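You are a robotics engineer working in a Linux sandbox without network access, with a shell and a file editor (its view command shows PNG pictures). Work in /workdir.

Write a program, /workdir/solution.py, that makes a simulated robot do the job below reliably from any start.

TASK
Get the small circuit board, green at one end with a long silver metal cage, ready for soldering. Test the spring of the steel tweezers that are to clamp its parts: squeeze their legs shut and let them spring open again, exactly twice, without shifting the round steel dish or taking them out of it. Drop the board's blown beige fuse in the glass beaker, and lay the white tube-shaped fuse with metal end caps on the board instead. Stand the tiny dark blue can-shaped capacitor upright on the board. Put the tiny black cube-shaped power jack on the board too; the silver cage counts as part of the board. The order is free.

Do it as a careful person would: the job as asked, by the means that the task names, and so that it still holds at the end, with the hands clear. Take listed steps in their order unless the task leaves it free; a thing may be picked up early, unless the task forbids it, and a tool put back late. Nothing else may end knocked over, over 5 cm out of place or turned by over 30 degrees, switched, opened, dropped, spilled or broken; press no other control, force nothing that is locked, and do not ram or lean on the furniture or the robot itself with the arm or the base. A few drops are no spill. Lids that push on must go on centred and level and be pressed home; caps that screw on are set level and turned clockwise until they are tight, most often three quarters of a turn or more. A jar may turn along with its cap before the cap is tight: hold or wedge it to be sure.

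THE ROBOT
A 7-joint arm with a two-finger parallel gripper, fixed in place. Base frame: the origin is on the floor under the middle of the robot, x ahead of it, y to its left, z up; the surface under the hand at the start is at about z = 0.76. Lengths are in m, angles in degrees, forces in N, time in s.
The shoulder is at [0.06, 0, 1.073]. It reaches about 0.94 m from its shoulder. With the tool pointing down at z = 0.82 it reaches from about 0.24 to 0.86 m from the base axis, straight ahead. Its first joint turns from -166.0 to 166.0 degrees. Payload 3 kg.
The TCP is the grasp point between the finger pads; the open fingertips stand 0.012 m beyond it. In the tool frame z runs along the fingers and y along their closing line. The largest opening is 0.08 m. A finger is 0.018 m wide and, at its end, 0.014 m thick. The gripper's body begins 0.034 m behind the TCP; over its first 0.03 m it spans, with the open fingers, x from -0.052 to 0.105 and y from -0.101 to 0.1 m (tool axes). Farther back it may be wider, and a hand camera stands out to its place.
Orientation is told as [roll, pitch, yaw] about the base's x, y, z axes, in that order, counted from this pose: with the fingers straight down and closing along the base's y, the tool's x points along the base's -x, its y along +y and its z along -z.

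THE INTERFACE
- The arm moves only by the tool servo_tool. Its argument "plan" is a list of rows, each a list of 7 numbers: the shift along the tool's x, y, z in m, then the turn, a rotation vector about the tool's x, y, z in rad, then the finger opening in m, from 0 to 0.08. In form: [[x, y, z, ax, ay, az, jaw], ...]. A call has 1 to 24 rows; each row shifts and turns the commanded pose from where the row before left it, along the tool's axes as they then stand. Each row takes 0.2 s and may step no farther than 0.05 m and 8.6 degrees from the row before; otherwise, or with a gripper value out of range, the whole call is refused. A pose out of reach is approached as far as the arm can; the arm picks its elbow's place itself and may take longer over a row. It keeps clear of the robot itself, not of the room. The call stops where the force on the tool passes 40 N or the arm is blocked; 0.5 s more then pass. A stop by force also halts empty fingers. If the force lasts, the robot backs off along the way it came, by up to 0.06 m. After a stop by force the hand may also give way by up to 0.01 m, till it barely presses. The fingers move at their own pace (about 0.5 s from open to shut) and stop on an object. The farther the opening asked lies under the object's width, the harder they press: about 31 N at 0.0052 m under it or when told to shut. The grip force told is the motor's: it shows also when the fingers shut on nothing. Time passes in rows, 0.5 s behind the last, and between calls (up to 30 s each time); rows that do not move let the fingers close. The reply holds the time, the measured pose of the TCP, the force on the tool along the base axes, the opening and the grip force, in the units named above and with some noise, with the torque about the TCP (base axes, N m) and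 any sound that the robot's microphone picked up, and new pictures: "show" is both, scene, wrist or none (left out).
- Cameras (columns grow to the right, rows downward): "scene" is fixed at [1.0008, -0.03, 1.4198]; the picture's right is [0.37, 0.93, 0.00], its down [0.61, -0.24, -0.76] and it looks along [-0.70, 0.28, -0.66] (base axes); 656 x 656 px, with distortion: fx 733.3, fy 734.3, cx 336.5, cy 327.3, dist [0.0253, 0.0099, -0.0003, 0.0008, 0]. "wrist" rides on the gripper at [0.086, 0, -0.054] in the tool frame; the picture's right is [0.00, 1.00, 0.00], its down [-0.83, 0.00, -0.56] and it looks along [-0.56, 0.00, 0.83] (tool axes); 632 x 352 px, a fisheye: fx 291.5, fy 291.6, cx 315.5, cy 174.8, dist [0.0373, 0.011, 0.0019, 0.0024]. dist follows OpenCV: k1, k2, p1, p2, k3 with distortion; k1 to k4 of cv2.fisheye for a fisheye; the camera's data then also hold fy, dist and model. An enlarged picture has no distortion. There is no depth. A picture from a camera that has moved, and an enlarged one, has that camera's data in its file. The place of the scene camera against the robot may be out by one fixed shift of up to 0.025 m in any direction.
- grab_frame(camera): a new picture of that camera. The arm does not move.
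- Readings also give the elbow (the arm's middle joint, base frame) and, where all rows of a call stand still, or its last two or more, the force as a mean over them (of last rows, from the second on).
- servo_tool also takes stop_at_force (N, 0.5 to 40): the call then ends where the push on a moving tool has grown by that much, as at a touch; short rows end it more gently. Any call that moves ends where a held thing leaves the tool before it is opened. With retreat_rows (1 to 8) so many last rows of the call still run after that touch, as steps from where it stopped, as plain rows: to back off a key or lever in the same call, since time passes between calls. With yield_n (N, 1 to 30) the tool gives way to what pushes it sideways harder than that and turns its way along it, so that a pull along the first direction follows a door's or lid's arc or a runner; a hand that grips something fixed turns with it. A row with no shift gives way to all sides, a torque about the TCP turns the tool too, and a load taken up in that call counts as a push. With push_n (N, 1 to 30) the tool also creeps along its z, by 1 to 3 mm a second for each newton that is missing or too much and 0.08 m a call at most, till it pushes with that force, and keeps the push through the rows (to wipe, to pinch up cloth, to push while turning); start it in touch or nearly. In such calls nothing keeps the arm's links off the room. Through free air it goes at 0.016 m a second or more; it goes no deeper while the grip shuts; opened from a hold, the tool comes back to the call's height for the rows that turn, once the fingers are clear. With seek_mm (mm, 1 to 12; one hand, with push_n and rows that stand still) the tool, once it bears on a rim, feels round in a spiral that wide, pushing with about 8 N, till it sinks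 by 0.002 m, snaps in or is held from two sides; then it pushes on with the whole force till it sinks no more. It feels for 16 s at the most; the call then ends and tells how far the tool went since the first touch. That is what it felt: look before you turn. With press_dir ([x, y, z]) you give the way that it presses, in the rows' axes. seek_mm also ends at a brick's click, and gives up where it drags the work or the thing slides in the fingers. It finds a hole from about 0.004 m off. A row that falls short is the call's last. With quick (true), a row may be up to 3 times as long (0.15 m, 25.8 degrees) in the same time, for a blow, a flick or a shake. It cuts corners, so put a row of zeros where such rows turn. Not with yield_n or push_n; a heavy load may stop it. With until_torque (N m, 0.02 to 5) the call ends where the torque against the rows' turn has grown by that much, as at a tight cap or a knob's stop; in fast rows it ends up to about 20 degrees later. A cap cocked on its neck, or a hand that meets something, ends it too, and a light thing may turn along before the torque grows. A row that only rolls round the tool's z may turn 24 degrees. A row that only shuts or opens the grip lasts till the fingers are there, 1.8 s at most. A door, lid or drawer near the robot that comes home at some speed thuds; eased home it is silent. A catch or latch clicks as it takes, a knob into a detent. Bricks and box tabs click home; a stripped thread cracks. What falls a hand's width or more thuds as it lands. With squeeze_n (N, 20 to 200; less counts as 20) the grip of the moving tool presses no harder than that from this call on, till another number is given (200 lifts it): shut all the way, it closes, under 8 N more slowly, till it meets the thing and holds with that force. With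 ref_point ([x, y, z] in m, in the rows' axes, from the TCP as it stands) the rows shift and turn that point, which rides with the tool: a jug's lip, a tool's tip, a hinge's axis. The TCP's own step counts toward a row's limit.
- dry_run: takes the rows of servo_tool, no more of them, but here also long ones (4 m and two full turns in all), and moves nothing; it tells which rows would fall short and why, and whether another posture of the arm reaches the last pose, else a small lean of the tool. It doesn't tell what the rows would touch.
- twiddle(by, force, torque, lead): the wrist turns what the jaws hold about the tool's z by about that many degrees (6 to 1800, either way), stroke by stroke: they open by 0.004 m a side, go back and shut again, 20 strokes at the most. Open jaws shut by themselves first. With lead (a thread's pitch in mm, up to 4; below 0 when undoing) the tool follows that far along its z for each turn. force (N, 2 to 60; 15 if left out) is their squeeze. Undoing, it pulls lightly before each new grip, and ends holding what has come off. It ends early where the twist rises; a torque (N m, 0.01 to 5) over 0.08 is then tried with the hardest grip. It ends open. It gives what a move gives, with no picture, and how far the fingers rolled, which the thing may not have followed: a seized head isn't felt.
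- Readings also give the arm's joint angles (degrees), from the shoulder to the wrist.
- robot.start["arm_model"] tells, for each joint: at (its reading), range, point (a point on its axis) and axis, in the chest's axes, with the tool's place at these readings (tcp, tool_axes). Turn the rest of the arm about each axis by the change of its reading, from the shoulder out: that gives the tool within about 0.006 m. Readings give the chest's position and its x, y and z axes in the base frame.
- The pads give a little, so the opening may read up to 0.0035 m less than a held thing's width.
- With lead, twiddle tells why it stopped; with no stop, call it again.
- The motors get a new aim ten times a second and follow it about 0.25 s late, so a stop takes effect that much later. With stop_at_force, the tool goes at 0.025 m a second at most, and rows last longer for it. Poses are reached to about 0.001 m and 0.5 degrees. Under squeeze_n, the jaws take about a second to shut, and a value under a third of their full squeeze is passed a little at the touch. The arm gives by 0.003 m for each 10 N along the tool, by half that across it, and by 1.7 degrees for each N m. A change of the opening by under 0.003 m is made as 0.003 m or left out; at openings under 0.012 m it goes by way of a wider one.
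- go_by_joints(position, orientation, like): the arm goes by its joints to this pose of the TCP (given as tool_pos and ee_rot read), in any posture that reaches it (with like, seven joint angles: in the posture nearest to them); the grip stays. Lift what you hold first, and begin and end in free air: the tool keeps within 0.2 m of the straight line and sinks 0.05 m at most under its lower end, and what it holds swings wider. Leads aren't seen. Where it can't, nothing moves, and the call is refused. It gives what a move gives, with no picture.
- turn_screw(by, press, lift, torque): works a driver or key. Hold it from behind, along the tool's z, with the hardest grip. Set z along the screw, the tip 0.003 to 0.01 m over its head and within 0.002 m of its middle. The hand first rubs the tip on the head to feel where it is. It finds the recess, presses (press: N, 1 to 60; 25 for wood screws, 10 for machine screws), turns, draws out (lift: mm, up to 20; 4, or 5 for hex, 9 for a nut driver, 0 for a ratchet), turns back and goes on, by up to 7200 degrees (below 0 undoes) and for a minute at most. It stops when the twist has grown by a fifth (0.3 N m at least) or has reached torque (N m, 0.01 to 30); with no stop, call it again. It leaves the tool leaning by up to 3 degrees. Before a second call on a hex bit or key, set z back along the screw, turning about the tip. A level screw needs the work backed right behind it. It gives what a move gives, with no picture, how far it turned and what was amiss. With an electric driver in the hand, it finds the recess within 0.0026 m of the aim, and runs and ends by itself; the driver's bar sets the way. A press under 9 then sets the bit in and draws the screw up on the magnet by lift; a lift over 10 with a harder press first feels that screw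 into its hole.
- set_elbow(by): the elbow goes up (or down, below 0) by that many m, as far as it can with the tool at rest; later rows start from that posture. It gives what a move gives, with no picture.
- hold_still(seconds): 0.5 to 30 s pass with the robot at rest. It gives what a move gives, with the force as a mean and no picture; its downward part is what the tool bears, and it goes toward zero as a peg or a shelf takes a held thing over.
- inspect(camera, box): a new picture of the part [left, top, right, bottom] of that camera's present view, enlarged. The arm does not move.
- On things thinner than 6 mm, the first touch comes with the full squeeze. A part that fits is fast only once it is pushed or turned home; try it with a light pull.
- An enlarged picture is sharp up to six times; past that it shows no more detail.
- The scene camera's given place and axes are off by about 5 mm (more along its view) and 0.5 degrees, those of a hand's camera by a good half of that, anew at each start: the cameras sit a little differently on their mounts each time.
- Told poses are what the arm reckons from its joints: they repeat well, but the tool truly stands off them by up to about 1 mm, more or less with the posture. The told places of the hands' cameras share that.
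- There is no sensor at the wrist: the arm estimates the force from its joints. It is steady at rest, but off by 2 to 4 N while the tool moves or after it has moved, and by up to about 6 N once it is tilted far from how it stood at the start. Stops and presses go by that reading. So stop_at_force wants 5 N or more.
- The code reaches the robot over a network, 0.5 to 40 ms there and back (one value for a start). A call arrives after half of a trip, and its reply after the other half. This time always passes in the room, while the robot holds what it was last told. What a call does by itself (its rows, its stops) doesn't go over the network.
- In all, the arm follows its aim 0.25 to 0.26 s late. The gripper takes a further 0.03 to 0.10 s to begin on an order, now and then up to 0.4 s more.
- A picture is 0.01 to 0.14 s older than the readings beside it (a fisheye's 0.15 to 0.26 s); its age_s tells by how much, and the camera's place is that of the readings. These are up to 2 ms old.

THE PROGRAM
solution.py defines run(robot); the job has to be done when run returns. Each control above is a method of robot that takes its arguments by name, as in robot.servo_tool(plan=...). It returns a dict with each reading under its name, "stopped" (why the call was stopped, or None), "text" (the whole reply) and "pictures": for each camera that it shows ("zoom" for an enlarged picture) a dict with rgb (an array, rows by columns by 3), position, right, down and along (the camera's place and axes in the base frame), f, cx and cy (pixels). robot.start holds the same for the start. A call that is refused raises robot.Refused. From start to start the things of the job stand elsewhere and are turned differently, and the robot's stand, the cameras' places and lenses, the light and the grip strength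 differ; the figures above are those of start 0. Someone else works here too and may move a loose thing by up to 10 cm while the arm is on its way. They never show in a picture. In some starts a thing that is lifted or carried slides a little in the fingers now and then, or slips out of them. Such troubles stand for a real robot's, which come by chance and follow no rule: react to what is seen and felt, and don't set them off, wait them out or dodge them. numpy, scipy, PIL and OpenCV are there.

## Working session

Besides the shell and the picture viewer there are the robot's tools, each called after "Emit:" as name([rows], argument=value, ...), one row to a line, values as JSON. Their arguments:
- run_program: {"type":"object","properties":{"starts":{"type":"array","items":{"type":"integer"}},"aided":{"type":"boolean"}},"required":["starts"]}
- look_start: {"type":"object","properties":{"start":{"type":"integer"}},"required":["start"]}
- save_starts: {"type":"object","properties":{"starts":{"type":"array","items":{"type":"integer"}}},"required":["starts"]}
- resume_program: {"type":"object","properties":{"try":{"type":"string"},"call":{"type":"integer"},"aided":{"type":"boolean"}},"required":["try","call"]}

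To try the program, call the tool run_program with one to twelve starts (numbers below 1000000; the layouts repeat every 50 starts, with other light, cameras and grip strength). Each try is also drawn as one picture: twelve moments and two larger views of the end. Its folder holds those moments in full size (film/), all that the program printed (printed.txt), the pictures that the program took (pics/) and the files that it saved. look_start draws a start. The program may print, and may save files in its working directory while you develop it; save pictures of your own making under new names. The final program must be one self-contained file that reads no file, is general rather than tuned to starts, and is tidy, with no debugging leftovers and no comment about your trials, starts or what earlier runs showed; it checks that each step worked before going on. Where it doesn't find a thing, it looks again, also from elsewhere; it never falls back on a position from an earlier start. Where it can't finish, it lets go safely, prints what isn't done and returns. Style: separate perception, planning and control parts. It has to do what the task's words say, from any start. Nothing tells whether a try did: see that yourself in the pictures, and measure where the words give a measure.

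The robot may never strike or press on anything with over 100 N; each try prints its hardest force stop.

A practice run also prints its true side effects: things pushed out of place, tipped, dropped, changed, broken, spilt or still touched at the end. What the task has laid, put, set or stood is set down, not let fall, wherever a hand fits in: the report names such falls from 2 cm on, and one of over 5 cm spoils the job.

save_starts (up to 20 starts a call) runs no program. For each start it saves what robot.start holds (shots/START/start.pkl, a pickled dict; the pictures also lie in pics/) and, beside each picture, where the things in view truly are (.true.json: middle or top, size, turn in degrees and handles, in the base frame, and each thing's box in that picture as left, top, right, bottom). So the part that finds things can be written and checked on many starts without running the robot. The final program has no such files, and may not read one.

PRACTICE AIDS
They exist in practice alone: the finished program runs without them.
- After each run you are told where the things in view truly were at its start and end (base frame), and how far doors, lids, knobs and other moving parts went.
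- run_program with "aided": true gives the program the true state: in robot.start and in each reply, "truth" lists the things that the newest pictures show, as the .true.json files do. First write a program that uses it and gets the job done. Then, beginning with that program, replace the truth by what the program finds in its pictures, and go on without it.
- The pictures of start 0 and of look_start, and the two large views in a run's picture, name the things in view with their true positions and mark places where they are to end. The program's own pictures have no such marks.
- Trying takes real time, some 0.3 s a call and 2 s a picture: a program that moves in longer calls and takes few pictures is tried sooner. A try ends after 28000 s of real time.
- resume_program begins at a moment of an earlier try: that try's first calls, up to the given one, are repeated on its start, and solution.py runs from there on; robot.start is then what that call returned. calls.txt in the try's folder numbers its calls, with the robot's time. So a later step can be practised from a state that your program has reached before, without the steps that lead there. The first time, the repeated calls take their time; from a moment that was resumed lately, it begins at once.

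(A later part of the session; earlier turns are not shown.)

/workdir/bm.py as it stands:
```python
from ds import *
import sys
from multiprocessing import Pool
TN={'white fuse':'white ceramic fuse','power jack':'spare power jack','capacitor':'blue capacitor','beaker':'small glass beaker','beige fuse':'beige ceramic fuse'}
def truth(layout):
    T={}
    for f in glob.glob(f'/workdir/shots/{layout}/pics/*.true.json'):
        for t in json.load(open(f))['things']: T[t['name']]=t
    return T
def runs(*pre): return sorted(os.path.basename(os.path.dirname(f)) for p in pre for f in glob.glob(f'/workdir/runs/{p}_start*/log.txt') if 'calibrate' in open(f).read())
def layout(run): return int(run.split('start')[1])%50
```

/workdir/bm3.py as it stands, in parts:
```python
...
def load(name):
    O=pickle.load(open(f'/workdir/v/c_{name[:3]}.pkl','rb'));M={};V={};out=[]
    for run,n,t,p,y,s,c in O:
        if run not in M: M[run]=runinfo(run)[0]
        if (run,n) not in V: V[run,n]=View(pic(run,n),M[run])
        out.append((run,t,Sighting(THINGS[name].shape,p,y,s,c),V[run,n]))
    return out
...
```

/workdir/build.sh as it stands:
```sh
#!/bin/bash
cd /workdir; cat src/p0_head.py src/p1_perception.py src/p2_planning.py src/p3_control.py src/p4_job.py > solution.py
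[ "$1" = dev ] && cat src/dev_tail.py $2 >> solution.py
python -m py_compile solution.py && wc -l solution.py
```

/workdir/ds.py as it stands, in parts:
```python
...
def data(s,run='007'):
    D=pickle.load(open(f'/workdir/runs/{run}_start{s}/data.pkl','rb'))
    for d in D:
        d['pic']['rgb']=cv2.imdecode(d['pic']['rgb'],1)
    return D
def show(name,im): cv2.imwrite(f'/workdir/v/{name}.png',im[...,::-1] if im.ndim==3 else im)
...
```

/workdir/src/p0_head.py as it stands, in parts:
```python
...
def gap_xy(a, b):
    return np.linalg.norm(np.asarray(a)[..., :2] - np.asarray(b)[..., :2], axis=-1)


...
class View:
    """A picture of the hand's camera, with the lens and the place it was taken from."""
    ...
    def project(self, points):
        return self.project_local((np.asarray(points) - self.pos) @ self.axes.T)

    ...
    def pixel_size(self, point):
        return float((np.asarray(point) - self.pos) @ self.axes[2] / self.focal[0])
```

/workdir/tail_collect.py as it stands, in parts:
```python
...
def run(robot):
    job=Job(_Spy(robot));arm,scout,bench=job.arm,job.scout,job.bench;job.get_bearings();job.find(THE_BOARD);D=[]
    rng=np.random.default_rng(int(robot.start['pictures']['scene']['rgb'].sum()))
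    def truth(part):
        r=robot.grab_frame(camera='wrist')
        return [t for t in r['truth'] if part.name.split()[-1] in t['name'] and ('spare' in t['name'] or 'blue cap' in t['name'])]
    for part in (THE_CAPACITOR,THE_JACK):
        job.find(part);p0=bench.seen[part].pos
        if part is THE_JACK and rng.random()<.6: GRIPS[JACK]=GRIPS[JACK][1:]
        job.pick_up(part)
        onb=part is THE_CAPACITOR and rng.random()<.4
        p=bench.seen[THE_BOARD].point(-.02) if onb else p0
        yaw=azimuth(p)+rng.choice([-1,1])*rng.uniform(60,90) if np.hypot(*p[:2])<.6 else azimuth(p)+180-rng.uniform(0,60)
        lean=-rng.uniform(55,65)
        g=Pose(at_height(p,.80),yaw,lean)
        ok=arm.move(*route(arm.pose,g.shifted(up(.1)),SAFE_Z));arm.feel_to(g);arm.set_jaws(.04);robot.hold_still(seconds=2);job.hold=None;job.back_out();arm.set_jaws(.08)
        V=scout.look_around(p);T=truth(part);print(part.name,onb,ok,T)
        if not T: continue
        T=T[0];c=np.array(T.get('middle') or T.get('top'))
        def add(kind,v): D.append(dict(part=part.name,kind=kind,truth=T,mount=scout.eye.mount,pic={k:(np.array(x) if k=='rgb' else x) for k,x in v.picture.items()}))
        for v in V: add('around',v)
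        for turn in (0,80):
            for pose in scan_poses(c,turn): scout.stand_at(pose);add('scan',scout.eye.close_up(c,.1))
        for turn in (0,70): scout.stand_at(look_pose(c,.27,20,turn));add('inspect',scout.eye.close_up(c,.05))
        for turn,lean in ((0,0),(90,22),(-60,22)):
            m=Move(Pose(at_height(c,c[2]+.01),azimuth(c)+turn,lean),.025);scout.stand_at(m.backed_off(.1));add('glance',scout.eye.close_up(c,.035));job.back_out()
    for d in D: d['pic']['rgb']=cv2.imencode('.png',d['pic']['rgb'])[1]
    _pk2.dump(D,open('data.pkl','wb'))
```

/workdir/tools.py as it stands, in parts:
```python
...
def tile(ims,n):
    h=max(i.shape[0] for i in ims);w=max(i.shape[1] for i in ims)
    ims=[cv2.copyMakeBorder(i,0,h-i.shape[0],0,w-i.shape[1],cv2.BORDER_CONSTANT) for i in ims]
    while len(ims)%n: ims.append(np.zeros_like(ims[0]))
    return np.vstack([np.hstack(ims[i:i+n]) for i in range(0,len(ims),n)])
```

```bash
cd /workdir; python - <<'E'
from bm import *
T=truth(0)
for k,t in T.items(): print(str(t)[:260])
E
```

```text
{'name': 'tweezers leg', 'centre': [0.6, 0.17, 0.778], 'moves': 'turns', 'axis': [0.0, 0.0, 1.0], 'pivot': [0.568, 0.207, 0.778], 'now': -0.0, 'shut_open': [0.0, 5.0], 'box': [343, 494, 391, 582]}
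{'name': 'beige ceramic fuse', 'centre': [0.387, 0.419, 0.769], 'size': [0.032, 0.006, 0.006], 'yaw': -45.0, 'tilt': 0, 'foot_top_z': [0.766, 0.772], 'box': [473, 336, 484, 354]}
{'name': 'small glass beaker', 'centre': [0.291, 0.254, 0.788], 'size': [0.052, 0.051, 0.055], 'yaw': -23.0, 'tilt': 0, 'foot_top_z': [0.76, 0.815], 'box': [315, 292, 355, 346]}
{'name': 'blue capacitor', 'centre': [0.61, 0.364, 0.77], 'size': [0.01, 0.01, 0.021], 'yaw': -43.0, 'tilt': 0, 'foot_top_z': [0.76, 0.781], 'box': [532, 478, 544, 496]}
{'name': 'card slot board', 'centre': [0.401, 0.405, 0.763], 'size': [0.126, 0.048, 0.006], 'yaw': -45.0, 'tilt': 0, 'foot_top_z': [0.76, 0.766], 'box': [455, 324, 494, 395]}
{'name': 'white ceramic fuse', 'centre': [0.721, 0.307, 0.763], 'size': [0.032, 0.006, 0.006], 'yaw': 120.0, 'tilt': 0, 'foot_top_z': [0.76, 0.766], 'box': [541, 583, 562, 612]}
{'name': 'spare power jack', 'centre': [0.488, 0.079, 0.765], 'size': [0.011, 0.014, 0.011], 'yaw': 89.0, 'tilt': 0, 'foot_top_z': [0.76, 0.771], 'box': [246, 473, 260, 491]}
{'name': 'grey penlight cell', 'centre': [0.493, 0.483, 0.767], 'size': [0.05, 0.014, 0.014], 'yaw': 49.0, 'tilt': 0, 'foot_top_z': [0.76, 0.774], 'box': [545, 377, 588, 397]}
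{'name': 'blue penlight cell', 'centre': [0.444, 0.533, 0.767], 'size': [0.05, 0.014, 0.014], 'yaw': 35.0, 'tilt': 0, 'foot_top_z': [0.76, 0.774], 'box': [556, 340, 596, 364]}
{'name': 'coin cell', 'centre': [0.373, 0.547, 0.762], 'size': [0.02, 0.02, 0.003], 'yaw': -45.0, 'tilt': 0, 'foot_top_z': [0.76, 0.763], 'box': [546, 315, 561, 326]}
{'name': 'spare processor chip', 'centre': [0.387, 0.596, 0.762], 'size': [0.035, 0.035, 0.004], 'yaw': -39.0, 'tilt': 0, 'foot_top_z': [0.76, 0.764], 'box': [576, 307, 603, 327]}
```

```bash
cd /workdir; sed -i "s/np.array(T.get('middle') or T.get('top'))/np.array(T['centre'])/" tail_collect.py; ./build.sh dev tail_collect.py; python - <<'E'
from bm import *
for l in range(20):
    T=truth(l);c=lambda t:np.array(t['centre'])
    print(l,[(n[:8],float(np.round(np.hypot(*c(T[n])[:2]),2)),float(round(min(gap_xy(c(T[n]),c(t))-max(t['size'][:2])/2 for k,t in T.items() if k!=n and 'size' in t and t['size'][2]>.03 and max(t['size'])<.5),2))) for n in ('blue capacitor','spare power jack') if n in T])
E
```

```text
1683 solution.py
0 [('blue cap', 0.71, 0.31), ('spare po', 0.49, 0.24)]
1 [('blue cap', 0.72, 0.44), ('spare po', 0.66, 0.4)]
2 [('blue cap', 0.76, 0.15), ('spare po', 0.47, 0.06)]
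3 [('blue cap', 0.68, 0.04), ('spare po', 0.4, 0.14)]
4 [('blue cap', 0.72, 0.29), ('spare po', 0.5, 0.25)]
5 [('blue cap', 0.65, 0.12), ('spare po', 0.51, 0.03)]
6 [('blue cap', 0.72, 0.23), ('spare po', 0.42, 0.24)]
7 [('blue cap', 0.65, 0.13), ('spare po', 0.48, 0.08)]
8 [('blue cap', 0.77, 0.31), ('spare po', 0.66, 0.27)]
9 [('blue cap', 0.74, 0.05), ('spare po', 0.6, 0.12)]
10 [('blue cap', 0.88, 0.16), ('spare po', 0.65, 0.07)]
11 [('blue cap', 0.67, 0.1), ('spare po', 0.44, 0.08)]
12 [('blue cap', 0.81, 0.24), ('spare po', 0.58, 0.13)]
13 [('blue cap', 0.75, 0.09), ('spare po', 0.45, 0.08)]
14 [('blue cap', 0.79, 0.59), ('spare po', 0.54, 0.14)]
15 [('blue cap', 0.72, 0.29), ('spare po', 0.62, 0.26)]
16 [('blue cap', 0.7, 0.23), ('spare po', 0.43, 0.17)]
17 [('blue cap', 0.75, 0.16), ('spare po', 0.37, 0.12)]
18 [('blue cap', 0.74, 0.39), ('spare po', 0.51, 0.18)]
19 [('blue cap', 0.75, 0.53), ('spare po', 0.46, 0.37)]
```

Emit:
run_program(starts=[0,1,4,15,18,19], aided=true)

```text
start 0: the program ran to its end; ended at 380 s after 194 calls; force stops 0; side effects: capacitor tipped; picture: runs/017_start0/film.png
truly, at the start (base frame, m): tweezers leg middle [0.6, 0.17, 0.778], turned to -0.0 degrees (shut 0.0, open 5.0); beige ceramic fuse middle [0.387, 0.419, 0.769], turned -45.0 degrees; small glass beaker middle [0.291, 0.254, 0.788], turned -23.0 degrees; blue capacitor middle [0.61, 0.364, 0.77], turned -43.0 degrees; card slot board middle [0.401, 0.405, 0.763], turned -45.0 degrees; white ceramic fuse middle [0.721, 0.307, 0.763], turned 120.0 degrees; spare power jack middle [0.488, 0.079, 0.765], turned 89.0 degrees; grey penlight cell middle [0.493, 0.483, 0.767], turned 49.0 degrees; blue penlight cell middle [0.444, 0.533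, 0.767], turned 35.0 degrees; coin cell middle [0.373, 0.547, 0.762], turned -45.0 degrees; spare processor chip middle [0.387, 0.596, 0.762], turned -39.0 degrees
truly, at the end (base frame, m): tweezers leg middle [0.6, 0.17, 0.778], turned to -0.0 degrees (shut 0.0, open 5.0); beige ceramic fuse middle [0.387, 0.419, 0.769], turned -45.0 degrees; small glass beaker middle [0.291, 0.254, 0.788], turned -23.0 degrees; blue capacitor middle [0.53, 0.317, 0.765], turned 30.0 degrees; card slot board middle [0.401, 0.405, 0.763], turned -45.0 degrees; white ceramic fuse middle [0.721, 0.307, 0.763], turned 120.0 degrees; spare power jack middle [0.555, 0.104, 0.765], turned 142.0 degrees; steel tweezers middle [0.605, 0.173, 0.778], turned -47.0 degrees; steel parts dish middle [0.613, 0.165, 0.781], turned -45.0 degrees; power resistor middle [0.663, 0.313, 0.765], turned -35.0 degrees; supply volts knob middle [0.762, 0.401, 0.826], turned to 0.0 degrees (shut 0.0, open 270.0); supply current limit knob middle [0.802, 0.362, 0.826], turned to 0.0 degrees (shut 0.0, open 270.0); grey penlight cell middle [0.493, 0.483, 0.767], turned 49.0 degrees; supply power switch middle [0.75, 0.408, 0.784], turned to -0.0 degrees (shut 0.0, open 40.0); soldering iron cord middle [0.599, 0.528, 0.766]; blue penlight cell middle [0.444, 0.533, 0.767], turned 35.0 degrees
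truly, parts that move: tweezers leg turns from 0 (shut) to 5 (open) degrees: -0 at the start, -0 to -0 on the way, -0 at the end; multimeter dial turns from 0 (shut) to 144 (open) degrees: 0 at the start, 0 to 0 on the way, 0 at the end; brush slider slides from 0 (shut) to 19 (open) mm: 0 at the start, 0 to 0 on the way, 0 at the end; supply volts knob turns from 0 (shut) to 270 (open) degrees: 0 at the start, 0 to 0 on the way, 0 at the end; supply power switch turns from 0 (shut) to 40 (open) degrees: -0 at the start, -0 to -0 on the way, -0 at the end; supply current limit knob turns from 0 (shut) to 270 (open) degrees: 0 at the start, 0 to 0 on the way, 0 at the end; solder station heat knob turns from 0 (shut) to 180 (open) degrees: 0 at the start, 0 to 0 on the way, 0 at the end
capacitor False True [{'name': 'blue capacitor', 'centre': [0.53, 0.317, 0.765], 'size': [0.01, 0.01, 0.021], 'yaw': 30.0, 'tilt': 90, 'foot_top_z': [0.758, 0.772]}]
power jack False True [{'name': 'spare power jack', 'centre': [0.555, 0.104, 0.765], 'size': [0.011, 0.014, 0.011], 'yaw': 142.0, 'tilt': 180, 'foot_top_z': [0.76, 0.771]}]

start 1: the program crashed; ended at 232 s after 119 calls; force stops 1, the hardest at 40 N; side effects: capacitor tipped; capacitor on the floor; picture: runs/017_start1/film.png
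truly, at the start (base frame, m): tweezers leg middle [0.66, 0.11, 0.778], turned to -0.0 degrees (shut 0.0, open 5.0); beige ceramic fuse middle [0.447, 0.359, 0.769], turned -45.0 degrees; small glass beaker middle [0.192, 0.346, 0.788], turned -58.0 degrees; blue capacitor middle [0.657, 0.303, 0.77], turned 101.0 degrees; card slot board middle [0.461, 0.345, 0.763], turned -45.0 degrees; white ceramic fuse middle [0.479, 0.418, 0.763], turned -166.0 degrees; spare power jack middle [0.608, 0.249, 0.765], turned 105.0 degrees
truly, at the end (base frame, m): tweezers leg middle [0.66, 0.11, 0.778], turned to -0.0 degrees (shut 0.0, open 5.0); beige ceramic fuse middle [0.454, 0.366, 0.769], turned -42.0 degrees; small glass beaker middle [0.198, 0.353, 0.788], turned -57.0 degrees; blue capacitor middle [0.109, 0.307, 0.005], turned -177.0 degrees; card slot board middle [0.461, 0.345, 0.763], turned -45.0 degrees; white ceramic fuse middle [0.479, 0.418, 0.763], turned -166.0 degrees; spare power jack middle [0.608, 0.249, 0.765], turned 105.0 degrees; coin cell middle [0.433, 0.486, 0.762], turned -45.0 degrees; spare processor chip middle [0.447, 0.536, 0.762], turned -39.0 degrees; blue penlight cell middle [0.504, 0.472, 0.767], turned 35.0 degrees
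truly, parts that move: tweezers leg turns from 0 (shut) to 5 (open) degrees: -0 at the start, -0 to -0 on the way, -0 at the end; solder station heat knob turns from 0 (shut) to 180 (open) degrees: 0 at the start, 0 to 0 on the way, 0 at the end; supply volts knob turns from 0 (shut) to 270 (open) degrees: 0 at the start, 0 to 0 on the way, 0 at the end; supply current limit knob turns from 0 (shut) to 270 (open) degrees: 0 at the start, 0 to 0 on the way, 0 at the end; supply power switch turns from 0 (shut) to 40 (open) degrees: -0 at the start, -0 to -0 on the way, -0 at the end; multimeter dial turns from 0 (shut) to 144 (open) degrees: 0 at the start, 0 to 0 on the way, 0 at the end
capacitor True True [{'name': 'blue capacitor', 'centre': [0.109, 0.307, 0.005], 'size': [0.01, 0.01, 0.021], 'yaw': -177.0, 'tilt': 90, 'foot_top_z': [-0.002, 0.012]}]
Traceback (most recent call last):
  File "solution.py", line 1681, in run
    m=Move(Pose(at_height(c,c[2]+.01),azimuth(c)+turn,lean),.025);scout.stand_at(m.backed_off(.1));add('glance',scout.eye.close_up(c,.035));job.back_out()
                                                                  ~~~~~~~~~~~~~~^^^^^^^^^^^^^^^^^^
  File "solution.py", line 1164, in stand_at
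    raise Setback(arm.reading["stopped"])
<run_path>.Setback: stopped in row 9: the force on the tool passed its limit at 40 N (the readings are from after the stop); the commanded pose is now the measured one

start 4: the program ran to its end; ended at 370 s after 192 calls; force stops 0; side effects: capacitor tipped; picture: runs/017_start4/film.png
truly, at the start (base frame, m): tweezers leg middle [0.69, 0.08, 0.778], turned to -0.0 degrees (shut 0.0, open 5.0); beige ceramic fuse middle [0.477, 0.33, 0.769], turned -45.0 degrees; small glass beaker middle [0.326, 0.46, 0.788], turned -152.0 degrees; blue capacitor middle [0.627, 0.35, 0.77], turned 123.0 degrees; card slot board middle [0.491, 0.315, 0.763], turned -45.0 degrees; white ceramic fuse middle [0.663, 0.414, 0.763], turned -27.0 degrees; spare power jack middle [0.451, 0.209, 0.765], turned -19.0 degrees; coin cell middle [0.462, 0.457, 0.762], turned -45.0 degrees; blue penlight cell middle [0.533, 0.443, 0.767], turned 35.0 degrees; spare processor chip middle [0.477, 0.506, 0.762], turned -39.0 degrees; grey penlight cell middle [0.583, 0.393, 0.767], turned 49.0 degrees; soldering iron cord middle [0.528, 0.599, 0.766]; supply volts knob middle [0.691, 0.472, 0.826], turned to 0.0 degrees (shut 0.0, open 270.0); supply power switch middle [0.679, 0.478, 0.784], turned to -0.0 degrees (shut 0.0, open 40.0); supply current limit knob middle [0.731, 0.433, 0.826], turned to 0.0 degrees (shut 0.0, open 270.0); soldering iron middle [0.636, 0.693, 0.793], turned -135.0 degrees
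truly, at the end (base frame, m): tweezers leg middle [0.69, 0.08, 0.778], turned to -0.0 degrees (shut 0.0, open 5.0); beige ceramic fuse middle [0.481, 0.334, 0.769], turned -45.0 degrees; small glass beaker middle [0.326, 0.46, 0.788], turned -152.0 degrees; blue capacitor middle [0.425, 0.296, 0.765], turned 147.0 degrees; card slot board middle [0.491, 0.315, 0.763], turned -45.0 degrees; white ceramic fuse middle [0.663, 0.414, 0.763], turned -27.0 degrees; spare power jack middle [0.463, 0.2, 0.765], turned -154.0 degrees; grey penlight cell middle [0.583, 0.393, 0.767], turned 49.0 degrees; coin cell middle [0.462, 0.457, 0.762], turned -45.0 degrees; blue penlight cell middle [0.533, 0.443, 0.767], turned 35.0 degrees; spare processor chip middle [0.477, 0.506, 0.762], turned -39.0 degrees; steel tweezers middle [0.695, 0.083, 0.778], turned -47.0 degrees; steel parts dish middle [0.703, 0.075, 0.781], turned -45.0 degrees; supply volts knob middle [0.691, 0.472, 0.826], turned to 0.0 degrees (shut 0.0, open 270.0); power resistor middle [0.752, 0.223, 0.765], turned -35.0 degrees; supply current limit knob middle [0.731, 0.433, 0.826], turned to 0.0 degrees (shut 0.0, open 270.0)
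truly, parts that move: tweezers leg turns from 0 (shut) to 5 (open) degrees: -0 at the start, -0 to -0 on the way, -0 at the end; supply volts knob turns from 0 (shut) to 270 (open) degrees: 0 at the start, 0 to 0 on the way, 0 at the end; supply power switch turns from 0 (shut) to 40 (open) degrees: -0 at the start, -0 to -0 on the way, -0 at the end; supply current limit knob turns from 0 (shut) to 270 (open) degrees: 0 at the start, 0 to 0 on the way, 0 at the end; multimeter dial turns from 0 (shut) to 144 (open) degrees: 0 at the start, 0 to 0 on the way, 0 at the end; solder station heat knob turns from 0 (shut) to 180 (open) degrees: 0 at the start, 0 to 0 on the way, 0 at the end
capacitor True True [{'name': 'blue capacitor', 'centre': [0.425, 0.296, 0.765], 'size': [0.01, 0.01, 0.021], 'yaw': 147.0, 'tilt': 90, 'foot_top_z': [0.758, 0.772]}]
power jack False True [{'name': 'spare power jack', 'centre': [0.463, 0.2, 0.765], 'size': [0.011, 0.014, 0.011], 'yaw': -154.0, 'tilt': 180, 'foot_top_z': [0.76, 0.771]}]

start 15: the program ran to its end; ended at 414 s after 220 calls; force stops 0; side effects: capacitor tipped; picture: runs/017_start15/film.png
truly, at the start (base frame, m): tweezers leg middle [0.75, 0.091, 0.778], turned to -0.0 degrees (shut 0.0, open 5.0); beige ceramic fuse middle [0.537, 0.34, 0.769], turned -45.0 degrees; small glass beaker middle [0.33, 0.277, 0.788], turned -14.0 degrees; blue capacitor middle [0.643, 0.326, 0.77], turned 121.0 degrees; card slot board middle [0.551, 0.326, 0.763], turned -45.0 degrees; white ceramic fuse middle [0.828, 0.357, 0.763], turned -153.0 degrees; spare power jack middle [0.6, 0.174, 0.765], turned 81.0 degrees; coin cell middle [0.523, 0.467, 0.762], turned -45.0 degrees; blue penlight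 cell middle [0.593, 0.453, 0.767], turned 35.0 degrees; grey penlight cell middle [0.643, 0.404, 0.767], turned 49.0 degrees; spare processor chip middle [0.537, 0.517, 0.762], turned -39.0 degrees
truly, at the end (base frame, m): tweezers leg middle [0.75, 0.091, 0.778], turned to -0.0 degrees (shut 0.0, open 5.0); beige ceramic fuse middle [0.537, 0.34, 0.769], turned -45.0 degrees; small glass beaker middle [0.33, 0.277, 0.788], turned -14.0 degrees; blue capacitor middle [0.616, 0.306, 0.765], turned -130.0 degrees; card slot board middle [0.551, 0.326, 0.763], turned -45.0 degrees; white ceramic fuse middle [0.828, 0.357, 0.763], turned -153.0 degrees; spare power jack middle [0.583, 0.184, 0.765], turned -117.0 degrees; grey penlight cell middle [0.643, 0.404, 0.767], turned 49.0 degrees; steel tweezers middle [0.755, 0.093, 0.778], turned -47.0 degrees; blue penlight cell middle [0.593, 0.453, 0.767], turned 35.0 degrees; steel parts dish middle [0.763, 0.086, 0.781], turned -45.0 degrees; power resistor middle [0.812, 0.234, 0.765], turned -35.0 degrees; supply volts knob middle [0.797, 0.437, 0.826], turned to 0.0 degrees (shut 0.0, open 270.0); supply current limit knob middle [0.837, 0.397, 0.826], turned to 0.0 degrees (shut 0.0, open 270.0); supply power switch middle [0.785, 0.443, 0.784], turned to -0.0 degrees (shut 0.0, open 40.0); soldering iron cord middle [0.634, 0.564, 0.766]
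truly, parts that move: tweezers leg turns from 0 (shut) to 5 (open) degrees: -0 at the start, -0 to -0 on the way, -0 at the end; multimeter dial turns from 0 (shut) to 144 (open) degrees: 0 at the start, 0 to 0 on the way, 0 at the end; brush slider slides from 0 (shut) to 19 (open) mm: 0 at the start, 0 to 0 on the way, 0 at the end; solder station heat knob turns from 0 (shut) to 180 (open) degrees: 0 at the start, 0 to 0 on the way, 0 at the end; supply volts knob turns from 0 (shut) to 270 (open) degrees: 0 at the start, 0 to 0 on the way, 0 at the end; supply current limit knob turns from 0 (shut) to 270 (open) degrees: 0 at the start, 0 to 0 on the way, 0 at the end; supply power switch turns from 0 (shut) to 40 (open) degrees: -0 at the start, -0 to -0 on the way, -0 at the end
capacitor False True [{'name': 'blue capacitor', 'centre': [0.616, 0.306, 0.765], 'size': [0.01, 0.01, 0.021], 'yaw': -130.0, 'tilt': 90, 'foot_top_z': [0.76, 0.77]}]
Lost sight of the power jack; looking again.
power jack False True [{'name': 'spare power jack', 'centre': [0.583, 0.184, 0.765], 'size': [0.011, 0.014, 0.011], 'yaw': -117.0, 'tilt': 180, 'foot_top_z': [0.76, 0.771]}]

start 18: the program ran to its end; ended at 381 s after 194 calls; force stops 0; side effects: capacitor tipped; picture: runs/017_start18/film.png
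truly, at the start (base frame, m): tweezers leg middle [0.717, 0.124, 0.778], turned to -0.0 degrees (shut 0.0, open 5.0); beige ceramic fuse middle [0.504, 0.373, 0.769], turned -45.0 degrees; small glass beaker middle [0.258, 0.373, 0.788], turned -11.0 degrees; blue capacitor middle [0.665, 0.314, 0.77], turned -162.0 degrees; card slot board middle [0.518, 0.359, 0.763], turned -45.0 degrees; white ceramic fuse middle [0.556, 0.549, 0.763], turned 125.0 degrees; spare power jack middle [0.436, 0.261, 0.765], turned -167.0 degrees
truly, at the end (base frame, m): tweezers leg middle [0.717, 0.124, 0.778], turned to -0.0 degrees (shut 0.0, open 5.0); beige ceramic fuse middle [0.504, 0.373, 0.769], turned -45.0 degrees; small glass beaker middle [0.258, 0.373, 0.788], turned -11.0 degrees; blue capacitor middle [0.643, 0.308, 0.765], turned -76.0 degrees; card slot board middle [0.518, 0.359, 0.763], turned -45.0 degrees; white ceramic fuse middle [0.556, 0.549, 0.763], turned 125.0 degrees; spare power jack middle [0.443, 0.25, 0.765], turned -58.0 degrees; coin cell middle [0.49, 0.5, 0.762], turned -45.0 degrees; blue penlight cell middle [0.561, 0.486, 0.767], turned 35.0 degrees; grey penlight cell middle [0.61, 0.437, 0.767], turned 49.0 degrees; spare processor chip middle [0.504, 0.55, 0.762], turned -39.0 degrees; steel tweezers middle [0.723, 0.126, 0.778], turned -47.0 degrees; steel parts dish middle [0.73, 0.118, 0.781], turned -45.0 degrees; soldering iron cord middle [0.634, 0.564, 0.766]; power resistor middle [0.78, 0.267, 0.765], turned -35.0 degrees
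truly, parts that move: tweezers leg turns from 0 (shut) to 5 (open) degrees: -0 at the start, -0 to -0 on the way, -0 at the end; multimeter dial turns from 0 (shut) to 144 (open) degrees: 0 at the start, 0 to 0 on the way, 0 at the end; brush slider slides from 0 (shut) to 19 (open) mm: 0 at the start, 0 to 0 on the way, 0 at the end; supply volts knob turns from 0 (shut) to 270 (open) degrees: 0 at the start, 0 to 0 on the way, 0 at the end; supply current limit knob turns from 0 (shut) to 270 (open) degrees: 0 at the start, 0 to 0 on the way, 0 at the end; supply power switch turns from 0 (shut) to 40 (open) degrees: -0 at the start, -0 to -0 on the way, -0 at the end; solder station heat knob turns from 0 (shut) to 180 (open) degrees: 0 at the start, 0 to 0 on the way, 0 at the end
capacitor False True [{'name': 'blue capacitor', 'centre': [0.643, 0.308, 0.765], 'size': [0.01, 0.01, 0.021], 'yaw': -76.0, 'tilt': 90, 'foot_top_z': [0.76, 0.77]}]
power jack False True [{'name': 'spare power jack', 'centre': [0.443, 0.25, 0.765], 'size': [0.011, 0.014, 0.011], 'yaw': -58.0, 'tilt': 180, 'foot_top_z': [0.76, 0.771]}]

start 19: the program crashed; ended at 238 s after 121 calls; force stops 1, the hardest at 40 N; side effects: capacitor tipped; capacitor on the floor; picture: runs/017_start19/film.png
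truly, at the start (base frame, m): tweezers leg middle [0.567, 0.161, 0.778], turned to -0.0 degrees (shut 0.0, open 5.0); beige ceramic fuse middle [0.354, 0.41, 0.769], turned -45.0 degrees; small glass beaker middle [0.271, 0.496, 0.788], turned 3.0 degrees; blue capacitor middle [0.729, 0.182, 0.77], turned 82.0 degrees; card slot board middle [0.368, 0.396, 0.763], turned -45.0 degrees; white ceramic fuse middle [0.548, 0.409, 0.763], turned 143.0 degrees; spare power jack middle [0.439, 0.135, 0.765], turned -79.0 degrees; coin cell middle [0.339, 0.537, 0.762], turned -45.0 degrees; black test lead middle [0.096, 0.674, 0.767]; red test lead plug middle [0.012, 0.683, 0.794], turned -46.0 degrees; black test lead plug middle [-0.002, 0.697, 0.794], turned -46.0 degrees; spare processor chip middle [0.354, 0.587, 0.762], turned -39.0 degrees; multimeter dial middle [0.029, 0.73, 0.79], turned to 0.0 degrees (shut 0.0, open 144.0); black test probe middle [0.274, 0.71, 0.765], turned -136.0 degrees; red test lead middle [0.065, 0.733, 0.779]; blue penlight cell middle [0.41, 0.523, 0.767], turned 35.0 degrees
truly, at the end (base frame, m): tweezers leg middle [0.567, 0.161, 0.778], turned to -0.0 degrees (shut 0.0, open 5.0); beige ceramic fuse middle [0.354, 0.41, 0.769], turned -45.0 degrees; small glass beaker middle [0.271, 0.496, 0.788], turned 3.0 degrees; blue capacitor middle [0.974, -0.303, 0.005], turned 95.0 degrees; card slot board middle [0.368, 0.396, 0.763], turned -45.0 degrees; white ceramic fuse middle [0.548, 0.409, 0.763], turned 143.0 degrees; spare power jack middle [0.439, 0.135, 0.765], turned -79.0 degrees; steel parts dish middle [0.58, 0.156, 0.781], turned -45.0 degrees; steel tweezers middle [0.572, 0.163, 0.778], turned -47.0 degrees
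truly, parts that move: tweezers leg turns from 0 (shut) to 5 (open) degrees: -0 at the start, -0 to -0 on the way, -0 at the end; multimeter dial turns from 0 (shut) to 144 (open) degrees: 0 at the start, 0 to 0 on the way, 0 at the end; brush slider slides from 0 (shut) to 19 (open) mm: 0 at the start, 0 to 0 on the way, 0 at the end; solder station heat knob turns from 0 (shut) to 180 (open) degrees: 0 at the start, 0 to 0 on the way, 0 at the end; supply volts knob turns from 0 (shut) to 270 (open) degrees: 0 at the start, 0 to 0 on the way, 0 at the end; supply current limit knob turns from 0 (shut) to 270 (open) degrees: 0 at the start, 0 to 0 on the way, 0 at the end; supply power switch turns from 0 (shut) to 40 (open) degrees: -0 at the start, -0 to -0 on the way, -0 at the end; top left parts cabinet drawer slides from 0 (shut) to 125 (open) mm: 0 at the start, 0 to 0 on the way, 0 at the end
capacitor True True [{'name': 'blue capacitor', 'centre': [0.974, -0.303, 0.005], 'size': [0.01, 0.01, 0.021], 'yaw': 95.0, 'tilt': 90, 'foot_top_z': [-0.002, 0.012]}]
Traceback (most recent call last):
  File "solution.py", line 1681, in run
    m=Move(Pose(at_height(c,c[2]+.01),azimuth(c)+turn,lean),.025);scout.stand_at(m.backed_off(.1));add('glance',scout.eye.close_up(c,.035));job.back_out()
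                                                                  ~~~~~~~~~~~~~~^^^^^^^^^^^^^^^^^^
  File "solution.py", line 1164, in stand_at
    raise Setback(arm.reading["stopped"])
<run_path>.Setback: stopped in row 13: the force on the tool passed its limit at 40 N (the readings are from after the stop); the commanded pose is now the measured one
```

```bash
cd /workdir; cat > fl.py <<'E'
from ds import *
def fallen(part,runs=('017',)):
    for f in sorted(f for r in runs for f in glob.glob(f'/workdir/runs/{r}_start*/data.pkl')):
        for d in pickle.load(open(f,'rb')):
            if d['part']==part:
                d['pic']['rgb']=cv2.imdecode(d['pic']['rgb'],1);yield f.split('/')[-2],d['kind'],d['truth'],View(d['pic'],d['mount'])
def crop(v,p,r=.02,s=200):
    c=v.project(p);h=r/v.pixel_size(p);k=s/(2*h)
    return cv2.warpAffine(v.rgb,np.array([[k,0,s/2-k*c[0]],[0,k,s/2-k*c[1]]]),(s,s),flags=cv2.INTER_CUBIC)
if __name__=='__main__':
    ims=[]
    for part in ('capacitor','power jack'):
        L=list(fallen(part))
        for i in range(0,len(L),15): ims+=[crop(L[i+k][3],np.array(L[i][2]['centre']),.017,180) for k in (0,2,6,10,11,12,13)]
    show('a',tile(ims,7))
E
python fl.py
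```

```text
(no output)
```

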